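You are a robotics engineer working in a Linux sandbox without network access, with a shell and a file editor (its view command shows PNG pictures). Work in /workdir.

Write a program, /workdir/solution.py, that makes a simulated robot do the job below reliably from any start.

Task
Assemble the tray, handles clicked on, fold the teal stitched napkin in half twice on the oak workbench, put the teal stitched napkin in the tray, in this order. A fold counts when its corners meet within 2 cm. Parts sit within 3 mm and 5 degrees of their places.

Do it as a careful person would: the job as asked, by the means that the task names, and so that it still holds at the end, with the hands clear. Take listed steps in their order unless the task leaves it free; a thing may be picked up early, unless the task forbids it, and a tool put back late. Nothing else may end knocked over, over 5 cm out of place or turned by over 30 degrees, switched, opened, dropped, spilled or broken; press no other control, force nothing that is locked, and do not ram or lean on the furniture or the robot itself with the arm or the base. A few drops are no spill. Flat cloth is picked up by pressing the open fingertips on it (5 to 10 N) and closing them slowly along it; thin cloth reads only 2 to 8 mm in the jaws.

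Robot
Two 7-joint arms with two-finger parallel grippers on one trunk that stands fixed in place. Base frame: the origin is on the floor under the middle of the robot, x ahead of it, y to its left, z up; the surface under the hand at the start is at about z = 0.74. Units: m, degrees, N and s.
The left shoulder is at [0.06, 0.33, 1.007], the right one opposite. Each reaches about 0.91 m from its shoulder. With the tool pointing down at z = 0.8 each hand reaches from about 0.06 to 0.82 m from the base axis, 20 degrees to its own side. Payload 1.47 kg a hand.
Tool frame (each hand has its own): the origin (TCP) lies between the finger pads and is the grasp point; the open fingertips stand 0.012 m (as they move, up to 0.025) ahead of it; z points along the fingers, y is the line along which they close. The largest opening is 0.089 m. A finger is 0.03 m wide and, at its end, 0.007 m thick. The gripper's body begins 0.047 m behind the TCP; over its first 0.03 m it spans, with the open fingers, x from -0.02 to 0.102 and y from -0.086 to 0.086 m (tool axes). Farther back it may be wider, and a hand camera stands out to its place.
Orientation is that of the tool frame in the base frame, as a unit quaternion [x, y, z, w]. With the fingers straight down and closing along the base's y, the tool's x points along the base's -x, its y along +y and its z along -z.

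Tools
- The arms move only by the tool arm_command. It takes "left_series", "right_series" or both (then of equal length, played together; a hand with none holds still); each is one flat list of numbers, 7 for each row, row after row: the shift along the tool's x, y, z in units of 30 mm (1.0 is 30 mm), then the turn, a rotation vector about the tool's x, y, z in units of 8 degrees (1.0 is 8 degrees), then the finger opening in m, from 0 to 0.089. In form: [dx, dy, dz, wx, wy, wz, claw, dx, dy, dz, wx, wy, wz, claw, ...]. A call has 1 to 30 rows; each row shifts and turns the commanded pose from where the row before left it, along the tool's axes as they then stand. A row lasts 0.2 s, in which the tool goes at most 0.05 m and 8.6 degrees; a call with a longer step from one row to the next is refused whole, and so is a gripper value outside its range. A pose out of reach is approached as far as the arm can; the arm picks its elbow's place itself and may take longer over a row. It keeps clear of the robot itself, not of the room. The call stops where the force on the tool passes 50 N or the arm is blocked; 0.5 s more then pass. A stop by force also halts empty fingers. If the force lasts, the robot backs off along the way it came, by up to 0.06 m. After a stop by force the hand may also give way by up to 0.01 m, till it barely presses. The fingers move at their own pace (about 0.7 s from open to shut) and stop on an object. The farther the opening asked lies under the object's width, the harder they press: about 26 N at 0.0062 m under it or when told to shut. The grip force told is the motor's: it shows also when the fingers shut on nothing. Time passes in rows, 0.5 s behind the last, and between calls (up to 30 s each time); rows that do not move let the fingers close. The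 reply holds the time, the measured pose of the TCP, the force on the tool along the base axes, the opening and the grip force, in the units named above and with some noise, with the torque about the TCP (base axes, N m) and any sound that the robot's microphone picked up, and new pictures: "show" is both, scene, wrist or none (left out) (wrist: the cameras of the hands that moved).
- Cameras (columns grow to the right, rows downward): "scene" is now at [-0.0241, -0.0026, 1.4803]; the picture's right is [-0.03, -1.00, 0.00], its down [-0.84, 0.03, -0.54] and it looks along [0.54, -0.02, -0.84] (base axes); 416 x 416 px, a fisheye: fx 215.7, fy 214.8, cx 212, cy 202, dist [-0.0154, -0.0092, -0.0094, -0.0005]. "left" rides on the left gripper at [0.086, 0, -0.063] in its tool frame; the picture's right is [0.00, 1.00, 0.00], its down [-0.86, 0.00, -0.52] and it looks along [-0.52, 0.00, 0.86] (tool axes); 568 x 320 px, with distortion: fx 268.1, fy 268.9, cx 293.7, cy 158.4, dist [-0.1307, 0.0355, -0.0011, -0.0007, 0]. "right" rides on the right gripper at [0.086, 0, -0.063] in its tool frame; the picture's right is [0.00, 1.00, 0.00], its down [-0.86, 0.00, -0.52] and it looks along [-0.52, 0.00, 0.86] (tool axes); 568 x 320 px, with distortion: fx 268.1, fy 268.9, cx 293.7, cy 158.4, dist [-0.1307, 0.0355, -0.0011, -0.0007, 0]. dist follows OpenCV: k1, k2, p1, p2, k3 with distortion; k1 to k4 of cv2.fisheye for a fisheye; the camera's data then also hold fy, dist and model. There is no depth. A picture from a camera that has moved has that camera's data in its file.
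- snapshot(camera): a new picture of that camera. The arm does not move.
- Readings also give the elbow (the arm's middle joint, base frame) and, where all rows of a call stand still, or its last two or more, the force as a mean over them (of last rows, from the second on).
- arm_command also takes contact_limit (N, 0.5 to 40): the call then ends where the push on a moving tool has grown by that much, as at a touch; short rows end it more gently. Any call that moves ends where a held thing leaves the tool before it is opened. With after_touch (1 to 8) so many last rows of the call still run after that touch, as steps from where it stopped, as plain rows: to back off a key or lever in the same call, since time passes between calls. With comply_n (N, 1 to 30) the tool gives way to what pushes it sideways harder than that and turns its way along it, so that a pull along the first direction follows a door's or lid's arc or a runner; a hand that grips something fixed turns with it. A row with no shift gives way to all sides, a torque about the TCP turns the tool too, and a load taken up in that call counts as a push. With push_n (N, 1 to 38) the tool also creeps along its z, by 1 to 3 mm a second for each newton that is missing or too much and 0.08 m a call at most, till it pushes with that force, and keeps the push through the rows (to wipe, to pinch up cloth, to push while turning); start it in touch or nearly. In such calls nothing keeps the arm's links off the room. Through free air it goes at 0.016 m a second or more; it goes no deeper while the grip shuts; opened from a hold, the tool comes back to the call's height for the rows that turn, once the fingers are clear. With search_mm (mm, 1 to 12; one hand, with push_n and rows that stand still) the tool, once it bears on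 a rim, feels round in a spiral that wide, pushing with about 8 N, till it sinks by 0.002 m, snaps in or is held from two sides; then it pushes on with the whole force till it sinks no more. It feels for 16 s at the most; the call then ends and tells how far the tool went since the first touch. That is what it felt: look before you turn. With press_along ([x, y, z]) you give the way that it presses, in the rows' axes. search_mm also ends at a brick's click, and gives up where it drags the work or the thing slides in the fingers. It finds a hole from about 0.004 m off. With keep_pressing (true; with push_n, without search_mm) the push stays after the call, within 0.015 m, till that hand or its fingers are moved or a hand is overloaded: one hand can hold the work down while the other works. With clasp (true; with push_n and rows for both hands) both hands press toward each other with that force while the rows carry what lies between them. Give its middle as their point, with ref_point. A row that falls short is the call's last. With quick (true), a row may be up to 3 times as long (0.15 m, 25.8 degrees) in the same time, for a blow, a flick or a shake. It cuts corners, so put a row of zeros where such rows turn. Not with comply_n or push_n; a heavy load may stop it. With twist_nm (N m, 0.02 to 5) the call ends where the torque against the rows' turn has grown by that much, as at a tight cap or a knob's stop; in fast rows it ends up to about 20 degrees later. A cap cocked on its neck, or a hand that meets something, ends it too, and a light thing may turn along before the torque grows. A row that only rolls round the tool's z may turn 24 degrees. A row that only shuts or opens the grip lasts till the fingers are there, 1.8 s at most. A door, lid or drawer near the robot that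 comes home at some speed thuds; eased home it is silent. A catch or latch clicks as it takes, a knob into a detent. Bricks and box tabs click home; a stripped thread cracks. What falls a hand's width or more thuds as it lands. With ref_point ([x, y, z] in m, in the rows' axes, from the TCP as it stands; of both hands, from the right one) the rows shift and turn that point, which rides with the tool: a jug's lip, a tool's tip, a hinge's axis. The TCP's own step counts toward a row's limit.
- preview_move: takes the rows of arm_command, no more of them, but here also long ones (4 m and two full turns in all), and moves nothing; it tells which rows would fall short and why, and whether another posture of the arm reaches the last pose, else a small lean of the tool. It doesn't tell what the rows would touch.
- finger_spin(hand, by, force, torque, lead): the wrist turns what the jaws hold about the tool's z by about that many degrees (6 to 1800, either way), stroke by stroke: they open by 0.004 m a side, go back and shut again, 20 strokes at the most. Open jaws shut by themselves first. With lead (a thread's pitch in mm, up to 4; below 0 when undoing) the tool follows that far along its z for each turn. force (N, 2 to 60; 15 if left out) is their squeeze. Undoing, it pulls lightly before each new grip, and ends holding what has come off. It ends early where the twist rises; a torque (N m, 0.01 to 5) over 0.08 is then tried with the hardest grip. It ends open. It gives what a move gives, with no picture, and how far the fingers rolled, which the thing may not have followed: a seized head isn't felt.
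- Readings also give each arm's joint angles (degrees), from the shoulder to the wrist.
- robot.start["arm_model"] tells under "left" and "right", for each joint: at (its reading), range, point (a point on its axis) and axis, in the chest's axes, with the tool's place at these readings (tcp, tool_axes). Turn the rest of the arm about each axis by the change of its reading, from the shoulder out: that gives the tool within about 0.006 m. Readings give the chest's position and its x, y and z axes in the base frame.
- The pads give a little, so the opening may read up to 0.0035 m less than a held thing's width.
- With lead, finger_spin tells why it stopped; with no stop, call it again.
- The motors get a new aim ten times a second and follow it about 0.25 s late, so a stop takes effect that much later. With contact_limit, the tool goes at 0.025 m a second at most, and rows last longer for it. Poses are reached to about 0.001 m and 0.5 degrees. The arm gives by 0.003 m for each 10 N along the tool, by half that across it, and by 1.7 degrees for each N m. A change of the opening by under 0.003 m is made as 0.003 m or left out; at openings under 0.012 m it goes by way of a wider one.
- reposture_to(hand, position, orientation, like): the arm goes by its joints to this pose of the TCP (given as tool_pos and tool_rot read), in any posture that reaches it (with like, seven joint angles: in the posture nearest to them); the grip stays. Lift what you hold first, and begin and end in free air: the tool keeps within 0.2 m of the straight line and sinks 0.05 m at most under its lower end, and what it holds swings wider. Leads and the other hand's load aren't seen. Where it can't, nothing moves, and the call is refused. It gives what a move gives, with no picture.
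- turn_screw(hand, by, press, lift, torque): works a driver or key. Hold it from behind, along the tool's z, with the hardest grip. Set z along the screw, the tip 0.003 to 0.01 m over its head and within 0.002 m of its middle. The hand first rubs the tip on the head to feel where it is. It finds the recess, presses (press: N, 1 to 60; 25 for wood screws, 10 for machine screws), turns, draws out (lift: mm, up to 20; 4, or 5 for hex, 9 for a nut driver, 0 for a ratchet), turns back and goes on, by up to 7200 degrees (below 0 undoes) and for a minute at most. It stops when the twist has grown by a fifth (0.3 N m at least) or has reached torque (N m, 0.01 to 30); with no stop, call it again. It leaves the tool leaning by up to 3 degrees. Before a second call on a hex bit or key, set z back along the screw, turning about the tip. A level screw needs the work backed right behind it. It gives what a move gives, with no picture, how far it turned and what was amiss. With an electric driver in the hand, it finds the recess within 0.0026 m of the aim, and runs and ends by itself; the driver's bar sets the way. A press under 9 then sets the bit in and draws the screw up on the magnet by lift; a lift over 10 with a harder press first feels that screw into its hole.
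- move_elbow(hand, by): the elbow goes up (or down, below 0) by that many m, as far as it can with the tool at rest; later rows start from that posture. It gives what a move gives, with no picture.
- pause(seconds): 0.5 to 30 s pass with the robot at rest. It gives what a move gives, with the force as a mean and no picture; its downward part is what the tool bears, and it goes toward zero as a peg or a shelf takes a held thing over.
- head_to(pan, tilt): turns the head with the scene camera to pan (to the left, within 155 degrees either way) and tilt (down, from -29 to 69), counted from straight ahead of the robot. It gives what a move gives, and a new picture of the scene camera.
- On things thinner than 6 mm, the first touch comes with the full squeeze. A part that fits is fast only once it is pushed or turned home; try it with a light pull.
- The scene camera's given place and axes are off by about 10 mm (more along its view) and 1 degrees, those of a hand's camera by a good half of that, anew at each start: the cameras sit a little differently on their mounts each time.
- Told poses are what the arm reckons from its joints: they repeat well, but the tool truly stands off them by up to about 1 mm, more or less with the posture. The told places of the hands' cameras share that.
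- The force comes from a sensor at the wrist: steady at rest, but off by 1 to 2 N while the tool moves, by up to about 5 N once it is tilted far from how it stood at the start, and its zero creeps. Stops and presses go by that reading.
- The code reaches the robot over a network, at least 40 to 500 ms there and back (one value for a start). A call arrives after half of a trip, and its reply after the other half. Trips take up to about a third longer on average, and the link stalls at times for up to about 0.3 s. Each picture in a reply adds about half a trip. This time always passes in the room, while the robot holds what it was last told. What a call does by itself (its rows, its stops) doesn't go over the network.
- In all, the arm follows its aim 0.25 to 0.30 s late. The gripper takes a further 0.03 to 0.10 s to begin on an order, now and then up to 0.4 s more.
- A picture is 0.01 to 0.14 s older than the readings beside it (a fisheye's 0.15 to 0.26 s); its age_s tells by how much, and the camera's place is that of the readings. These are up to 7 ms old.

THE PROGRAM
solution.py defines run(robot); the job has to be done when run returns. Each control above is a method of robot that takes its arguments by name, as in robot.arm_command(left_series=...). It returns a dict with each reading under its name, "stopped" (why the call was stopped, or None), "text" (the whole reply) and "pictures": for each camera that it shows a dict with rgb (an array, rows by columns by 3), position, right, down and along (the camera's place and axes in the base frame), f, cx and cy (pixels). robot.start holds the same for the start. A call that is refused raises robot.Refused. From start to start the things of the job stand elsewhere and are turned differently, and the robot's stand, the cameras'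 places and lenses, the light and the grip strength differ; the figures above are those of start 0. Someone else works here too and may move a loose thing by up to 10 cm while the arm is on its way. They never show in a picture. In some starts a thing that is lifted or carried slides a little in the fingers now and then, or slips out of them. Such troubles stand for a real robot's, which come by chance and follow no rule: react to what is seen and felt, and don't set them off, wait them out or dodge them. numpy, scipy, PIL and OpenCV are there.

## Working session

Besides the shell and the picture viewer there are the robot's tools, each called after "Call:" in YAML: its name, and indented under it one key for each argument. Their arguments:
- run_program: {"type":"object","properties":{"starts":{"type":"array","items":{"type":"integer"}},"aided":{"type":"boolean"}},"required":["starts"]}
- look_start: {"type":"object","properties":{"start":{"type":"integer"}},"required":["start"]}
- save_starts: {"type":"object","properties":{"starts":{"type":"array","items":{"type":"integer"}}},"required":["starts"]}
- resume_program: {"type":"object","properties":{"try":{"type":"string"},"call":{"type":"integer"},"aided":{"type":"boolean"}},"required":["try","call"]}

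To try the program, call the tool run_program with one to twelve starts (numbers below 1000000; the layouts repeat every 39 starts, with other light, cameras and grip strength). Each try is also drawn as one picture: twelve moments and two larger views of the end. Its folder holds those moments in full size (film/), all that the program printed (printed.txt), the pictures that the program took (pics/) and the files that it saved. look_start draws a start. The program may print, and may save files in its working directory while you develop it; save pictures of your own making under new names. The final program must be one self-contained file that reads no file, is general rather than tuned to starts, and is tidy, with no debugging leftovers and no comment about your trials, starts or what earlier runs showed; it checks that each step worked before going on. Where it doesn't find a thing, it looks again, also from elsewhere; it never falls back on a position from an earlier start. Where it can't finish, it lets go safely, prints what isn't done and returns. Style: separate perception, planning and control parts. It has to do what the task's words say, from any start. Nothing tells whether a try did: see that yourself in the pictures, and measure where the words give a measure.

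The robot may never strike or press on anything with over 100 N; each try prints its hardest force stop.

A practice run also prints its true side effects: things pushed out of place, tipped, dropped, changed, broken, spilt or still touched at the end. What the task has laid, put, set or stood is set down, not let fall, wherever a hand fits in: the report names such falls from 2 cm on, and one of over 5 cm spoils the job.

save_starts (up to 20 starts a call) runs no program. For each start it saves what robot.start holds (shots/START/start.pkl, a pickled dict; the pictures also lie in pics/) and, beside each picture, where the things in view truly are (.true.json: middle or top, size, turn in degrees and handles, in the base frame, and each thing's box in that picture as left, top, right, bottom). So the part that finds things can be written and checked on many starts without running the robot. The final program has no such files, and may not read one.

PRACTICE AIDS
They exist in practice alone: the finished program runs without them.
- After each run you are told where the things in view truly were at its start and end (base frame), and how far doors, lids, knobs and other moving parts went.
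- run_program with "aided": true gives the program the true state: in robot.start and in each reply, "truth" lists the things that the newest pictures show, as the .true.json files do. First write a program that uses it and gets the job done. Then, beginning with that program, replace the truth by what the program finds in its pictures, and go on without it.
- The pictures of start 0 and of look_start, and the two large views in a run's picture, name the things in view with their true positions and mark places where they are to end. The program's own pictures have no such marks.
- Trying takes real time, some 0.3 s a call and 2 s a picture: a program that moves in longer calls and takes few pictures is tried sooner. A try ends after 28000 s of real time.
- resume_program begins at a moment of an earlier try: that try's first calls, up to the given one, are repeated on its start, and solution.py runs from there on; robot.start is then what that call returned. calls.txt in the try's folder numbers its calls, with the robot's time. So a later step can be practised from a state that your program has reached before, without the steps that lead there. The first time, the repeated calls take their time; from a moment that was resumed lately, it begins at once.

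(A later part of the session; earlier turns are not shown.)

View /workdir/dev/m0.png

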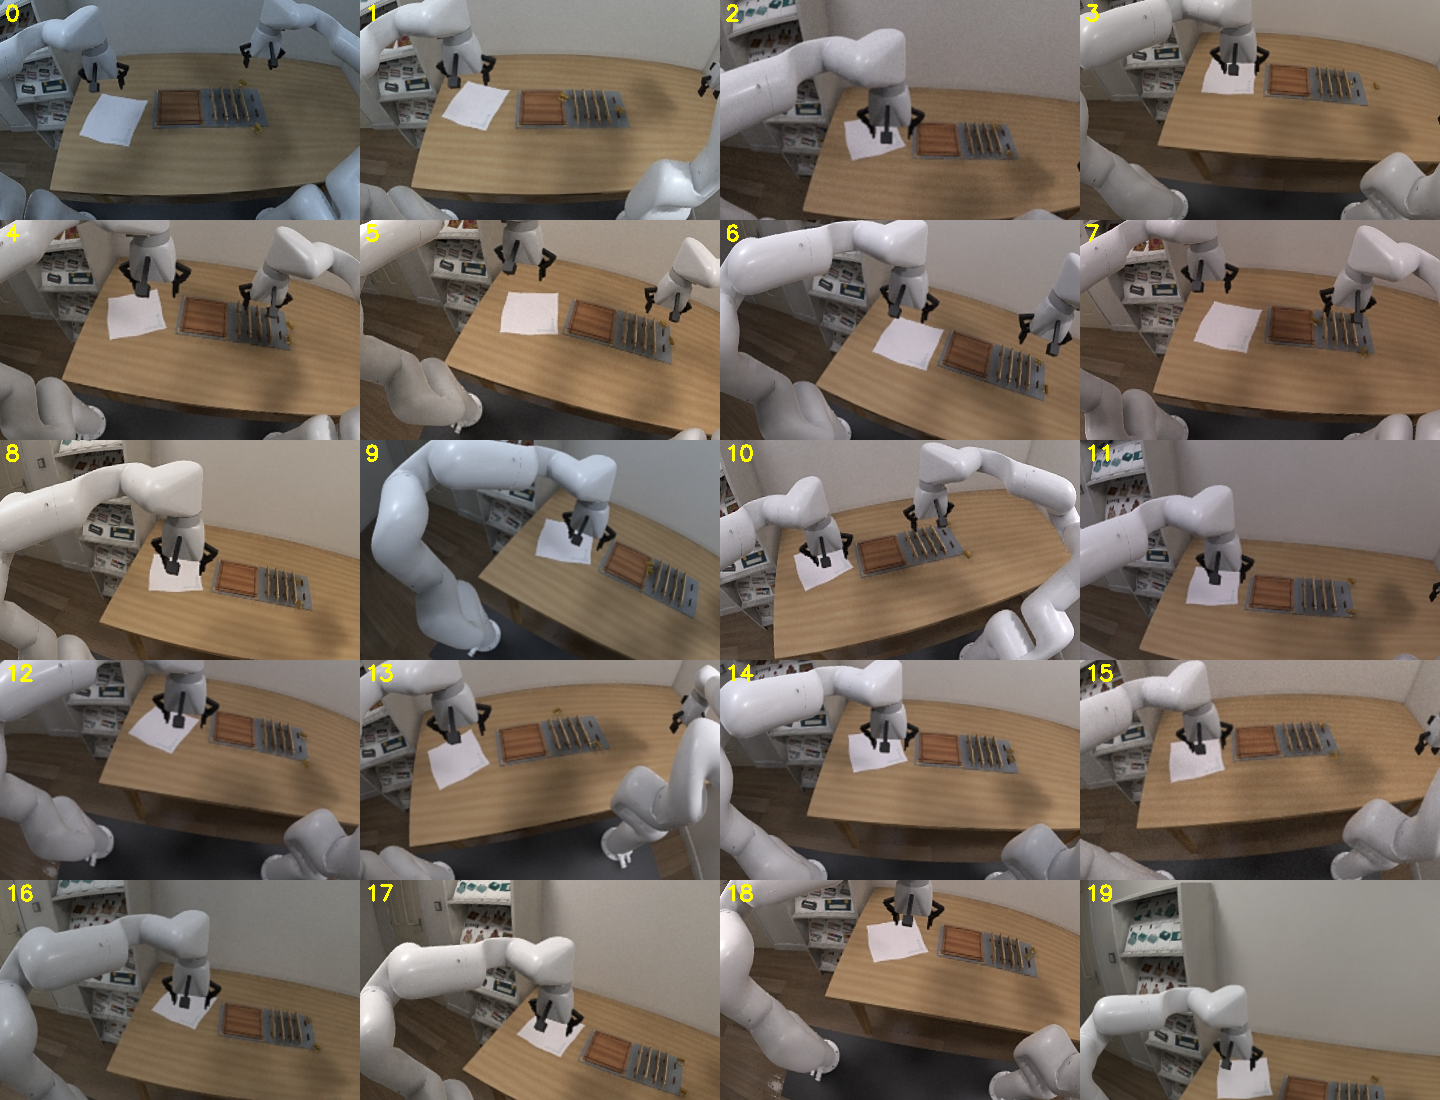

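View /workdir/dev/m1.png

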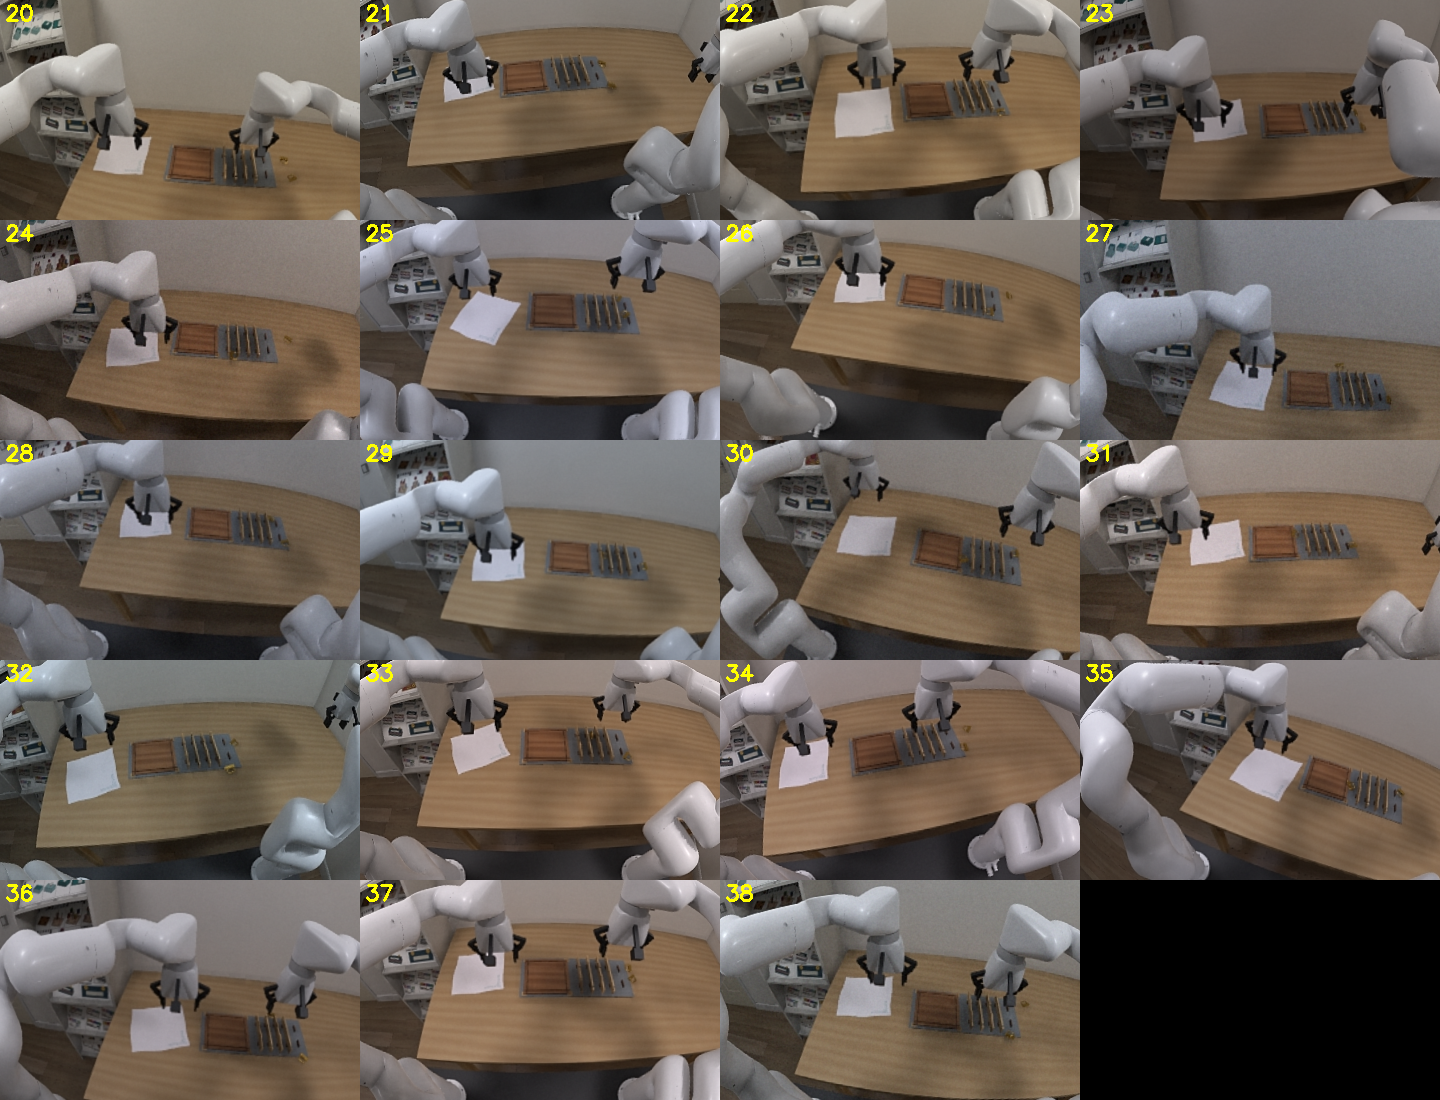

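```bash
cd /workdir && cat > dev/summ2.py <<'E'
import pickle,json,glob
import numpy as np, cv2
for i in range(39):
    th={}
    for f in glob.glob(f'shots/{i}/pics/*.true.json'):
        for t in json.load(open(f))['things']:
            t.pop('box',None)
            th[json.dumps(t)]=t
    T=list(th.values())
    tr=[t for t in T if t['name']=='tray'][0]; c=np.array(tr['top'])
    n=[t for t in T if 'corners' in t]
    s=f"{i:2d} tray {c[:2]} {tr['yaw']} "
    if n:
        cc=np.array(n[0]['own_corners']); s+=f"nap {np.round(np.array(n[0]['centre'])-c,3)[:2]} {round(np.degrees(np.arctan2(*(cc[1]-cc[0])[[1,0]])))-90:4d} "
    for t in T:
        if 'handle' in t['name']:
            d=np.round((np.array(t['centre'])-c)*1000)
            s+=f" | H {d[0]:5.0f} {d[1]:5.0f} z{t['centre'][2]:.3f} yaw {t['yaw']:5.0f} tilt {t['tilt']:3d} {t['foot_top_z']}"
    print(s)
E
python3 dev/summ2.py; grep -h "workbench" dev/summ.txt | sort | uniq -c; grep -h "side" dev/summ.txt | awk '{print $1,$7,$8,$9,$10,$11,$12,$13}' | sort | uniq -c
```

```text
 0 tray [ 0.588 -0.025] -90.0 nap [-0.046  0.296]  -14  | H   150  -312 z0.744 yaw  -130 tilt  97 [0.738, 0.751] | H  -125  -323 z0.748 yaw  -152 tilt 101 [0.736, 0.76]
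 1 tray [ 0.588 -0.025] -90.0 nap [0.032 0.314]  -19  | H    48   -94 z0.758 yaw  -125 tilt  97 [0.751, 0.765] | H    -8  -359 z0.750 yaw    47 tilt  97 [0.744, 0.757]
 2 tray [ 0.638 -0.125] -90.0 nap [0.023 0.303]   22  | H    92  -320 z0.750 yaw    35 tilt  97 [0.744, 0.757] | H   -80  -337 z0.750 yaw    84 tilt  97 [0.744, 0.757]
 3 tray [ 0.688 -0.075] -90.0 nap [0.019 0.284]    1  | H    32  -472 z0.744 yaw    -5 tilt  97 [0.738, 0.751]
 4 tray [ 0.588 -0.025] -90.0 nap [-0.021  0.312]   22  | H    32  -405 z0.747 yaw    50 tilt 101 [0.736, 0.758] | H   -59  -375 z0.750 yaw  -177 tilt  97 [0.744, 0.757]
 5 tray [ 0.588 -0.025] -90.0 nap [-0.031  0.278]   15  | H   105  -346 z0.750 yaw    72 tilt  98 [0.743, 0.758] | H    16  -389 z0.749 yaw    12 tilt 115 [0.737, 0.761]
 6 tray [ 0.588 -0.025] -90.0 nap [-0.029  0.27 ]    0  | H    80  -343 z0.750 yaw  -106 tilt  97 [0.744, 0.757] | H   -49  -386 z0.749 yaw  -173 tilt  79 [0.74, 0.757]
 7 tray [ 0.588 -0.075] -90.0 nap [-0.029  0.284]   -8  | H    21  -102 z0.757 yaw  -108 tilt  91 [0.746, 0.769] | H  -109  -330 z0.750 yaw   -11 tilt  97 [0.743, 0.757]
 8 tray [ 0.688 -0.075] -90.0 nap [-0.025  0.299]   15  | H    59  -315 z0.750 yaw   167 tilt  97 [0.744, 0.757] | H   -95  -317 z0.750 yaw    -5 tilt  97 [0.744, 0.757]
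 9 tray [ 0.638 -0.025] -90.0 nap [-0.019  0.309]   19  | H    41   -97 z0.758 yaw   -66 tilt  97 [0.751, 0.765] | H    -2  -105 z0.756 yaw   -69 tilt 103 [0.741, 0.771]
10 tray [ 0.638 -0.125] -90.0 nap [0.042 0.287]   16  | H   100  -383 z0.750 yaw   -98 tilt  97 [0.743, 0.757] | H  -118  -391 z0.748 yaw    21 tilt 102 [0.736, 0.761]
11 tray [0.638 0.025] -90.0 nap [0.02  0.288]    8  | H   122  -410 z0.744 yaw    28 tilt  97 [0.738, 0.751] | H   -92  -366 z0.750 yaw   -95 tilt  97 [0.744, 0.757]
12 tray [ 0.688 -0.125] -90.0 nap [-0.046  0.333]  -21  | H    57  -375 z0.750 yaw  -105 tilt  97 [0.743, 0.757] | H  -121  -365 z0.748 yaw    24 tilt  93 [0.739, 0.758]
13 tray [ 0.588 -0.075] -90.0 nap [-0.011  0.31 ]   19  | H   170  -208 z0.744 yaw   -58 tilt  97 [0.738, 0.751] | H   -86  -320 z0.750 yaw  -167 tilt  97 [0.744, 0.757]
14 tray [ 0.688 -0.125] -90.0 nap [-0.014  0.3  ]   19  | H    34  -365 z0.750 yaw   109 tilt  97 [0.744, 0.757] | H   -22  -366 z0.750 yaw    20 tilt  97 [0.744, 0.757]
15 tray [ 0.688 -0.075] -90.0 nap [-0.049  0.292]    9  | H    87  -346 z0.750 yaw    64 tilt  97 [0.744, 0.757] | H  -115  -342 z0.749 yaw   170 tilt  94 [0.738, 0.76]
16 tray [ 0.688 -0.125] -90.0 nap [0.057 0.298]  -18  | H    74  -369 z0.750 yaw    -5 tilt  97 [0.744, 0.757] | H  -104  -377 z0.750 yaw  -127 tilt  97 [0.743, 0.757]
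17 tray [0.638 0.025] -90.0 nap [0.007 0.298]   -7  | H    86  -372 z0.750 yaw   -95 tilt  97 [0.744, 0.757] | H   -89  -398 z0.748 yaw  -100 tilt  95 [0.738, 0.758]
18 tray [ 0.688 -0.125] -90.0 nap [-0.036  0.314]   25  | H    63  -386 z0.750 yaw   -48 tilt 108 [0.735, 0.765] | H     2  -345 z0.750 yaw   -42 tilt  97 [0.744, 0.757]
19 tray [ 0.588 -0.025] -90.0 nap [0.045 0.3  ]   21  | H   154  -343 z0.744 yaw  -120 tilt  97 [0.738, 0.751] | H  -118  -343 z0.749 yaw  -149 tilt 103 [0.735, 0.762]
20 tray [0.638 0.025] -90.0 nap [0.023 0.342]    4  | H    56  -456 z0.744 yaw   -99 tilt  97 [0.738, 0.751] | H   -50  -475 z0.744 yaw   109 tilt  97 [0.738, 0.751]
21 tray [ 0.688 -0.025] -90.0 nap [0.048 0.278]    8  | H    44  -395 z0.749 yaw  -106 tilt  94 [0.739, 0.759] | H   -97  -398 z0.748 yaw    76 tilt 101 [0.736, 0.76]
22 tray [ 0.588 -0.175] -90.0 nap [-0.037  0.287]    3  | H    78  -312 z0.750 yaw    -1 tilt  97 [0.744, 0.757] | H   -97  -333 z0.750 yaw   -82 tilt  97 [0.743, 0.757]
23 tray [ 0.688 -0.175] -90.0 nap [0.022 0.313]    8  | H    25  -377 z0.750 yaw   174 tilt  97 [0.744, 0.757] | H   -78  -393 z0.748 yaw   -14 tilt 109 [0.736, 0.761]
24 tray [0.688 0.025] -90.0 nap [-0.064  0.303]   14  | H    49  -468 z0.744 yaw  -126 tilt  97 [0.738, 0.751] | H   -94  -170 z0.750 yaw    -5 tilt  97 [0.744, 0.757]
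25 tray [ 0.588 -0.025] -90.0 nap [-0.033  0.309]  -20  | H    98  -312 z0.750 yaw   147 tilt  97 [0.743, 0.757] | H    -3  -329 z0.750 yaw   128 tilt  97 [0.744, 0.757]
26 tray [0.688 0.025] -90.0 nap [0.014 0.31 ]    9  | H    72  -444 z0.744 yaw     0 tilt  97 [0.738, 0.751] | H   -70  -315 z0.750 yaw  -179 tilt  97 [0.744, 0.757]
27 tray [ 0.588 -0.125] -90.0 nap [0.003 0.297]   -6  | H   151  -168 z0.744 yaw   -80 tilt  97 [0.738, 0.751] | H   -59  -390 z0.749 yaw   -16 tilt 116 [0.736, 0.761]
28 tray [ 0.688 -0.075] -90.0 nap [0.017 0.317]    9  | H    86  -322 z0.750 yaw    38 tilt  97 [0.744, 0.757] | H   -76  -368 z0.750 yaw   -71 tilt  97 [0.744, 0.757]
29 tray [ 0.688 -0.075] -90.0 nap [-0.046  0.343]   10  | H    23  -169 z0.750 yaw    -4 tilt  97 [0.744, 0.757] | H   -26  -373 z0.750 yaw  -177 tilt  97 [0.744, 0.757]
30 tray [ 0.588 -0.025] -90.0 nap [0.023 0.344]    8  | H    67  -364 z0.750 yaw  -174 tilt  97 [0.744, 0.757] | H   -34  -104 z0.757 yaw   118 tilt  89 [0.746, 0.767]
31 tray [ 0.638 -0.075] -90.0 nap [0.025 0.273]    9  | H    36  -103 z0.756 yaw   -19 tilt 120 [0.742, 0.771] | H   -33  -372 z0.750 yaw    98 tilt  97 [0.744, 0.757]
32 tray [0.638 0.025] -90.0 nap [-0.057  0.294]   12  | H    40  -395 z0.748 yaw   -46 tilt 102 [0.736, 0.761] | H  -118  -327 z0.748 yaw   -77 tilt 109 [0.736, 0.761]
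33 tray [ 0.638 -0.025] -90.0 nap [0.01  0.319]   23  | H    50  -213 z0.764 yaw    -4 tilt   0 [0.746, 0.782] | H   -70  -368 z0.750 yaw   -41 tilt  97 [0.744, 0.757]
34 tray [ 0.588 -0.025] -90.0 nap [0.027 0.341]   -1  | H    60  -458 z0.744 yaw   136 tilt  97 [0.738, 0.751] | H   -58  -393 z0.748 yaw   174 tilt  82 [0.74, 0.755]
35 tray [ 0.638 -0.025] -90.0 nap [-0.065  0.274]   -8  | H    59  -372 z0.750 yaw  -126 tilt  97 [0.744, 0.757] | H    -5  -111 z0.755 yaw    35 tilt 105 [0.741, 0.768]
36 tray [ 0.588 -0.125] -90.0 nap [-0.001  0.304]   15  | H   124  -233 z0.747 yaw  -102 tilt  82 [0.74, 0.755] | H  -123  -350 z0.748 yaw  -129 tilt 101 [0.736, 0.76]
37 tray [ 0.588 -0.025] -90.0 nap [0.045 0.32 ]    6  | H    60  -394 z0.748 yaw   168 tilt  83 [0.74, 0.755] | H   -10  -402 z0.747 yaw   -51 tilt 101 [0.736, 0.759]
38 tray [ 0.588 -0.075] -90.0 nap [0.049 0.335]    7  | H    96  -454 z0.744 yaw   111 tilt  97 [0.738, 0.751] | H  -103  -329 z0.750 yaw    67 tilt  97 [0.743, 0.757]
     10    oak workbench [0.598, -0.34, 0.74] [1.69, 0.79] -90.0 None None
      3    oak workbench [0.598, -0.39, 0.74] [1.69, 0.79] -90.0 None None
      2    oak workbench [0.598, -0.44, 0.74] [1.69, 0.79] -90.0 None None
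      1    oak workbench [0.598, -0.49, 0.74] [1.69, 0.79] -90.0 None None
      4    oak workbench [0.648, -0.29, 0.74] [1.69, 0.79] -90.0 None None
      3    oak workbench [0.648, -0.34, 0.74] [1.69, 0.79] -90.0 None None
      1    oak workbench [0.648, -0.39, 0.74] [1.69, 0.79] -90.0 None None
      2    oak workbench [0.648, -0.44, 0.74] [1.69, 0.79] -90.0 None None
      2    oak workbench [0.698, -0.29, 0.74] [1.69, 0.79] -90.0 None None
      1    oak workbench [0.698, -0.34, 0.74] [1.69, 0.79] -90.0 None None
      5    oak workbench [0.698, -0.39, 0.74] [1.69, 0.79] -90.0 None None
      4    oak workbench [0.698, -0.44, 0.74] [1.69, 0.79] -90.0 None None
      1    oak workbench [0.698, -0.49, 0.74] [1.69, 0.79] -90.0 None None
     78 notched [0.196, 0.006, 0.042] 0.0 0 [0.746, 0.788]
     78 plain [0.196, 0.006, 0.034] 0.0 0 [0.746, 0.78]
```

```bash
cd /workdir && python3 - <<'E'
import pickle,cv2,numpy as np
ims=[]
for i in [0,4,5,7,22,33]:
    s=pickle.load(open(f'shots/{i}/start.pkl','rb'))
    ims.append(cv2.resize(s['pictures']['right']['rgb'][:,:,::-1],None,fx=1.5,fy=1.5,interpolation=cv2.INTER_CUBIC))
cv2.imwrite('dev/v.png',np.vstack([np.hstack(ims[r*2:r*2+2]) for r in range(3)]))
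E
```

```text
(no output)
```

View /workdir/dev/v.png

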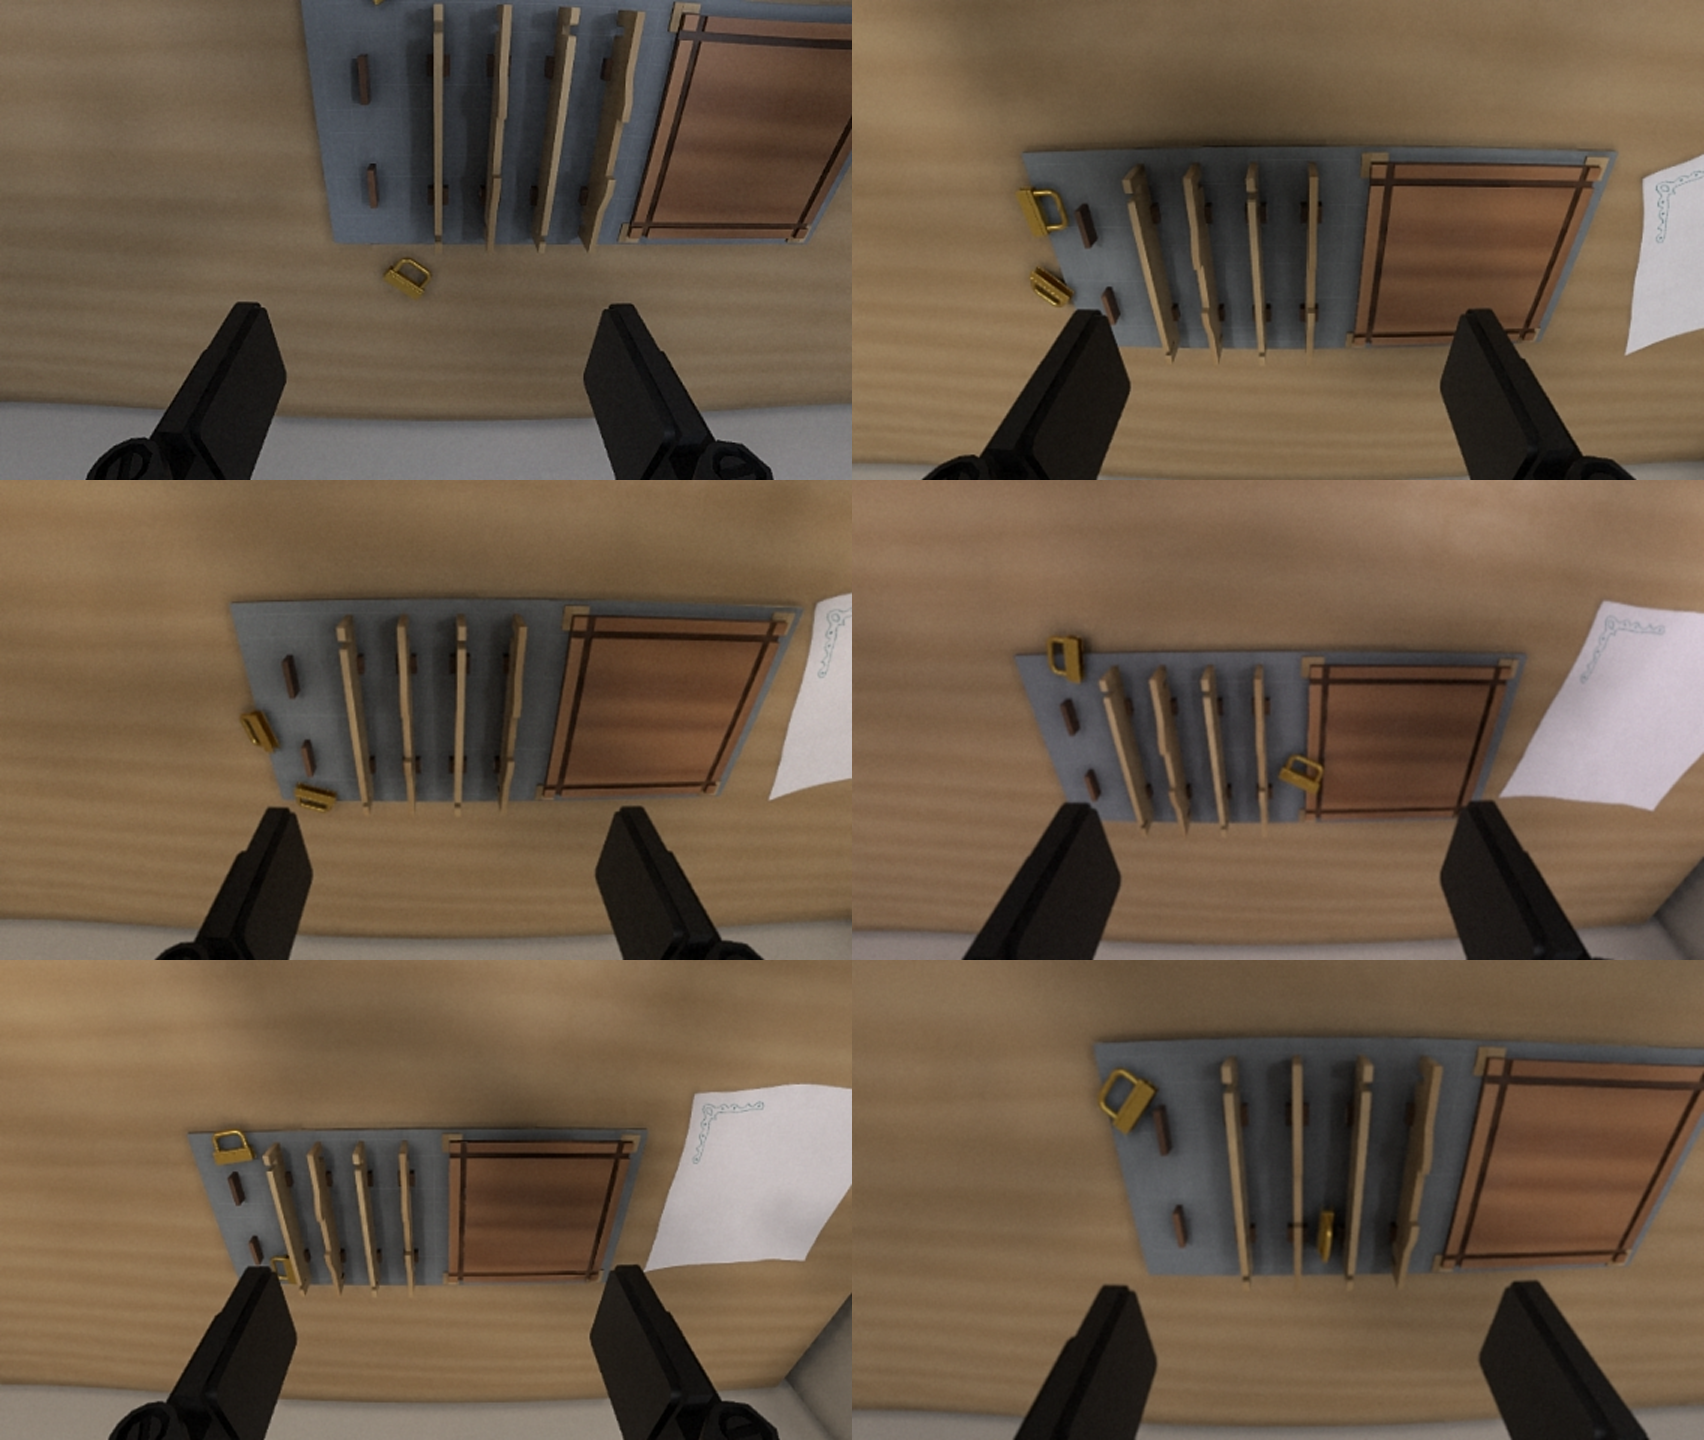

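```bash
cd /workdir && cat > dev/lib0.py <<'E'
import numpy as np, cv2, pickle, time
from scipy.spatial.transform import Rotation as Rot

def down(yaw=0.0, pitch=0.0):
    """tool down; yaw about base z; pitch about tool y"""
    R0=np.array([[-1,0,0],[0,1,0],[0,0,-1.]])
    return Rot.from_euler('z',yaw,degrees=True).as_matrix()@R0@Rot.from_euler('y',pitch,degrees=True).as_matrix()

class Ctl:
    def __init__(s,robot):
        s.r=robot; s.last=dict(robot.start); s.grip={h:robot.start[h+'_grip_width'] for h in('left','right')}; s.n=0
    def pose(s,h):
        return np.array(s.last[h+'_tool_pos']),Rot.from_quat(s.last[h+'_tool_rot']).as_matrix()
    def rows(s,p0,R0,p1,R1,g,step=0.045,turn=8.0):
        rv=Rot.from_matrix(R0.T@R1).as_rotvec()
        n=max(1,int(np.ceil(max(np.linalg.norm(p1-p0)/step,np.degrees(np.linalg.norm(rv))/turn))))
        out=[];R=R0
        for i in range(n):
            out.append(list(R.T@(p1-p0)/n/0.03)+list(np.degrees(rv)/n/8)+[g])
            R=R@Rot.from_rotvec(rv/n).as_matrix()
        return out
    def send(s,h,rows,**k):
        for i in range(0,len(rows),30):
            r=s.r.arm_command(**{h+'_series':[float(x) for row in rows[i:i+30] for x in row]},**k)
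            s.last.update(r)
            if r['stopped']: print('stopped',r['stopped']);break
        return r
    def move(s,h,p,R=None,g=None,step=0.045,turn=8.0,**k):
        p0,R0=s.pose(h)
        if R is None:R=R0
        if g is not None:s.grip[h]=g
        r=s.send(h,s.rows(p0,R0,np.array(p,float),R,min(0.089,s.grip[h]),step,turn),**k)
        p1,R1=s.pose(h)
        print(h,'err',np.round((p1-p)*1000,1),round(np.degrees(Rot.from_matrix(R1.T@R).magnitude()),2),s.last[h+'_force'],s.last[h+'_joint angles'],s.last['clock'])
        return r
    def snap(s,h,name=None):
        r=s.r.snapshot(camera=h); s.n+=1
        pic=r['pictures'][h]
        pickle.dump({k:v for k,v in r.items()},open(f'snap_{name or s.n}.pkl','wb'))
        return r
    def look(s,h,target,dist,yaw,pitch):
        R=down(yaw,pitch)
        along=R@np.array([-0.52,0,0.855]); cam=np.array(target)-along*dist
        s.move(h,cam-R@np.array([0.086,0,-0.063]),R)
        return s.snap(h)
E
cat dev/lib0.py > solution.py; cat >> solution.py <<'E'
def run(robot):
    c=Ctl(robot)
    print(robot.start.keys())
    h='right'
    c.move('left',[0.45,0.35,1.05],down(0))
    c.move(h,[0.588,-0.24,0.92],down(0)); r=c.snap(h); print(r['text']); print(r.keys())
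    c.move(h,[0.588,-0.24,0.85],down(0)); c.snap(h)
    c.move(h,[0.52,-0.24,0.83],down(0)); c.snap(h)
    c.move(h,[0.738,-0.337,0.80],down(0)); c.snap(h)
    c.move(h,[0.738,-0.337,0.775],down(-40)); c.snap(h)
    c.move(h,[0.6,-0.34,0.85],down(45))
    c.move(h,[0.588,-0.33,0.82],down(90)); c.snap(h)
    c.move(h,[0.52,-0.33,0.80],down(90)); c.snap(h)
    c.move(h,[0.588,-0.33,0.83],down(90,-20)); c.snap(h)
    c.move(h,[0.588,-0.25,0.83],down(90,-20)); c.snap(h)
    c.move(h,[0.588,-0.06,0.87],down(45,0))
    c.move(h,[0.588,-0.025,0.85],down(0,0)); c.snap(h)
    c.move(h,[0.52,-0.10,0.80],down(0,0)); c.snap(h)
    c.move(h,[0.588,-0.06,0.83],down(-45,0)); c.snap(h)
    c.move(h,[0.588,-0.12,0.82],down(-90,0)); c.snap(h)
    c.move(h,[0.588,-0.14,0.82],down(-90,-20)); c.snap(h)
    c.move(h,[0.50,-0.30,0.86],down(-45,0))
    c.move(h,[0.463,-0.348,0.79],down(-62,0)); c.snap(h)
E
```

```text
(no output)
```

Call:
run_program:
  starts: [0]
  aided: true

```text
start 0: the program ran to its end; ended at 35 s after 34 calls; force stops 0; side effects: nt front is still touched; picture: runs/004_start0/film.png
truly, at the start (base frame, m): notched tray side middle [0.588, -0.17, 0.767], turned 0.0 degrees; plain tray side middle [0.588, -0.216, 0.763], turned 0.0 degrees; notched tray side middle [0.588, -0.262, 0.767], turned 0.0 degrees; plain tray side middle [0.588, -0.308, 0.763], turned 0.0 degrees; brass handle middle [0.738, -0.337, 0.744], turned -130.0 degrees; brass handle middle [0.463, -0.348, 0.748], turned -152.0 degrees; teal stitched napkin middle [0.542, 0.271, 0.741], its own corners [[0.634, 0.118, 0.741], [0.694, 0.354, 0.742], [0.456, 0.418, 0.741], [0.395, 0.182, 0.743]], 100% lying open; oak workbench top [0.598, -0.34, 0.74], turned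 -90.0 degrees; tray top [0.588, -0.025, 0.754], turned -90.0 degrees; tray parts board middle [0.588, -0.16, 0.751], turned -90.0 degrees; napkin tray middle [0.588, -0.025, 0.75], turned -90.0 degrees
truly, at the end (base frame, m): notched tray side middle [0.588, -0.17, 0.767], turned 0.0 degrees; plain tray side middle [0.588, -0.216, 0.763], turned 0.0 degrees; notched tray side middle [0.588, -0.262, 0.767], turned 0.0 degrees; plain tray side middle [0.588, -0.309, 0.763], turned 0.0 degrees; brass handle middle [0.738, -0.337, 0.744], turned -130.0 degrees; brass handle middle [0.463, -0.348, 0.748], turned -152.0 degrees; teal stitched napkin middle [0.542, 0.271, 0.741], its own corners [[0.634, 0.118, 0.741], [0.694, 0.354, 0.742], [0.456, 0.418, 0.741], [0.395, 0.182, 0.743]], 100% lying open; oak workbench top [0.598, -0.34, 0.74], turned -90.0 degrees; tray top [0.588, -0.025, 0.754], turned -90.0 degrees; tray parts board middle [0.588, -0.16, 0.751], turned -90.0 degrees; napkin tray middle [0.588, -0.025, 0.75], turned -90.0 degrees
dict_keys(['stopped', 'text', 'clock', 'left_tool_pos', 'left_tool_rot', 'left_force', 'left_ft_torque', 'left_grip_width', 'left_finger_force', 'left_joint angles', 'left_elbow', 'right_tool_pos', 'right_tool_rot', 'right_force', 'right_ft_torque', 'right_grip_width', 'right_finger_force', 'right_joint angles', 'right_elbow', 'chest position', 'chest axes', 'head pan, tilt', 'truth', 'pictures', 'arm_model'])
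left err [-0.4 -0.6  0.2] 0.36 [-0.2, 0.0, -0.4] [74.3, -41.3, -56.2, 119.0, -33.4, 87.3, -152.4] 1.4
right err [-0.4  0.3  0.1] 0.28 [-0.2, 0.2, 0.0] [127.3, -45.1, -99.1, 103.1, -46.7, 74.4, -139.7] 2.7
taken
dict_keys(['stopped', 'text', 'taken', 'truth', 'pictures'])
right err [-0.1  0.9  0.2] 0.53 [0.0, -0.2, 0.1] [129.7, -50.0, -105.4, 106.9, -52.6, 67.4, -136.6] 4.0
right err [ 0.5 -0.4 -0.7] 0.26 [-0.1, 0.0, 0.1] [119.1, -45.4, -100.6, 123.3, -53.7, 60.5, -131.8] 6.0
right err [0.6 0.2 1.1] 0.28 [-0.2, 0.0, 0.1] [148.9, -69.1, -118.5, 62.9, -57.8, 76.3, -157.4] 8.8
right err [-1.2  0.5  0.3] 0.2 [-0.3, 0.1, 0.1] [150.5, -68.7, -124.4, 63.8, -54.0, 71.9, -118.4] 10.6
right err [12.2 -0.8 -7.1] 8.17 [-0.3, 0.2, 0.1] [120.6, -89.3, -78.7, 100.5, -86.9, 100.9, -175.5] 13.8
right err [ 24.3 -10.7  22.9] 53.17 [-0.2, 0.1, 0.1] [120.6, -89.2, -78.8, 100.4, -86.8, 101.0, -175.4] 14.6
right err [ 92.3 -10.7  42.8] 53.17 [-0.2, 0.0, 0.1] [120.6, -89.2, -78.8, 100.4, -86.8, 100.9, -175.4] 15.6
right err [ 24.3 -10.7  12.8] 56.55 [-0.2, 0.0, 0.1] [120.6, -89.2, -78.8, 100.4, -86.8, 100.9, -175.4] 16.6
right err [ 24.3 -90.7  12.8] 56.55 [-0.2, 0.0, 0.1] [120.6, -89.2, -78.8, 100.4, -86.8, 100.9, -175.4] 17.6
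right err [-0.7 -1.2 -1. ] 0.34 [0.0, 0.1, 0.0] [155.4, -84.3, -79.5, 89.1, -84.6, 100.3, -159.5] 20.6
right err [0.1 1.2 0.3] 0.34 [-0.2, -0.1, 0.0] [161.6, -84.0, -82.8, 84.1, -84.6, 97.9, -113.8] 23.3
right err [-0.4  0.2 -0.4] 0.32 [-0.2, 0.0, -0.3] [140.8, -89.5, -84.6, 111.8, -87.8, 94.7, -107.2] 24.7
right err [0.2 0.  0.3] 0.42 [0.1, -0.1, 0.3] [155.1, -85.8, -83.7, 89.9, -85.5, 96.5, -69.6] 26.6
right err [0.  0.6 0. ] 0.23 [-0.1, 0.1, 0.0] [144.8, -85.8, -84.9, 97.8, -85.3, 94.4, -26.9] 28.6
right err [ 0.5 -0.2 -0.6] 0.34 [-0.2, -0.2, 0.0] [155.4, -78.4, -91.0, 90.2, -86.9, 106.8, -25.9] 30.1
right err [0.4 0.2 0.1] 0.27 [0.0, 0.2, -0.2] [108.8, -88.7, -75.2, 125.1, -80.6, 101.3, -80.1] 33.1
right err [0.4 0.  1.9] 0.35 [1.1, 0.1, 3.8] [94.8, -93.7, -83.7, 135.3, -88.1, 96.8, -67.8] 34.4
```

```bash
cd /workdir && ls runs/004_start0 runs/004_start0/pics; cat runs/004_start0/calls.txt | head; cat > dev/mont.py <<'E'
import sys,cv2,numpy as np,glob
def mont(files,out='dev/v.png',cols=2,fx=1.5):
    ims=[]
    for f in files:
        im=cv2.imread(f); im=cv2.resize(im,None,fx=fx,fy=fx,interpolation=cv2.INTER_CUBIC)
        cv2.putText(im,f.split('/')[-1],(5,18),0,0.55,(0,255,255),1); ims.append(im)
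    H=max(i.shape[0] for i in ims);W=max(i.shape[1] for i in ims)
    ims=[cv2.copyMakeBorder(i,0,H-i.shape[0],0,W-i.shape[1],0) for i in ims]
    while len(ims)%cols: ims.append(ims[0]*0)
    cv2.imwrite(out,np.vstack([np.hstack(ims[r:r+cols]) for r in range(0,len(ims),cols)]))
if __name__=='__main__':
    mont(sys.argv[4:],sys.argv[1],int(sys.argv[2]),float(sys.argv[3]))
E
F=(runs/004_start0/pics/*right.png); echo ${#F[@]}; python3 dev/mont.py dev/v.png 2 1.5 ${F[@]:1:6}; python3 dev/mont.py dev/v2.png 2 1.5 ${F[@]:10:6}
```

```text
runs/004_start0:
calls.txt
film
film.png
pics
printed.txt
snap_1.pkl
snap_10.pkl
snap_11.pkl
snap_12.pkl
snap_13.pkl
snap_14.pkl
snap_15.pkl
snap_2.pkl
snap_3.pkl
snap_4.pkl
snap_5.pkl
snap_6.pkl
snap_7.pkl
snap_8.pkl
snap_9.pkl
solution.py

runs/004_start0/pics:
000_left.json
000_left.png
000_right.json
000_right.png
000_scene.json
000_scene.png
003_right.json
003_right.png
005_right.json
005_right.png
008_right.json
008_right.png
010_right.json
010_right.png
012_right.json
012_right.png
016_right.json
016_right.png
018_right.json
018_right.png
020_right.json
020_right.png
022_right.json
022_right.png
026_right.json
026_right.png
028_right.json
028_right.png
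031_right.json
031_right.png
033_right.json
033_right.png
035_right.json
035_right.png
039_right.json
039_right.png
1 1.4 s arm_command
2 2.7 s arm_command
3 2.8 s snapshot
4 4.0 s arm_command
5 4.1 s snapshot
6 6.0 s arm_command
7 6.1 s snapshot
8 8.8 s arm_command
9 8.9 s snapshot
10 10.6 s arm_command
16
```

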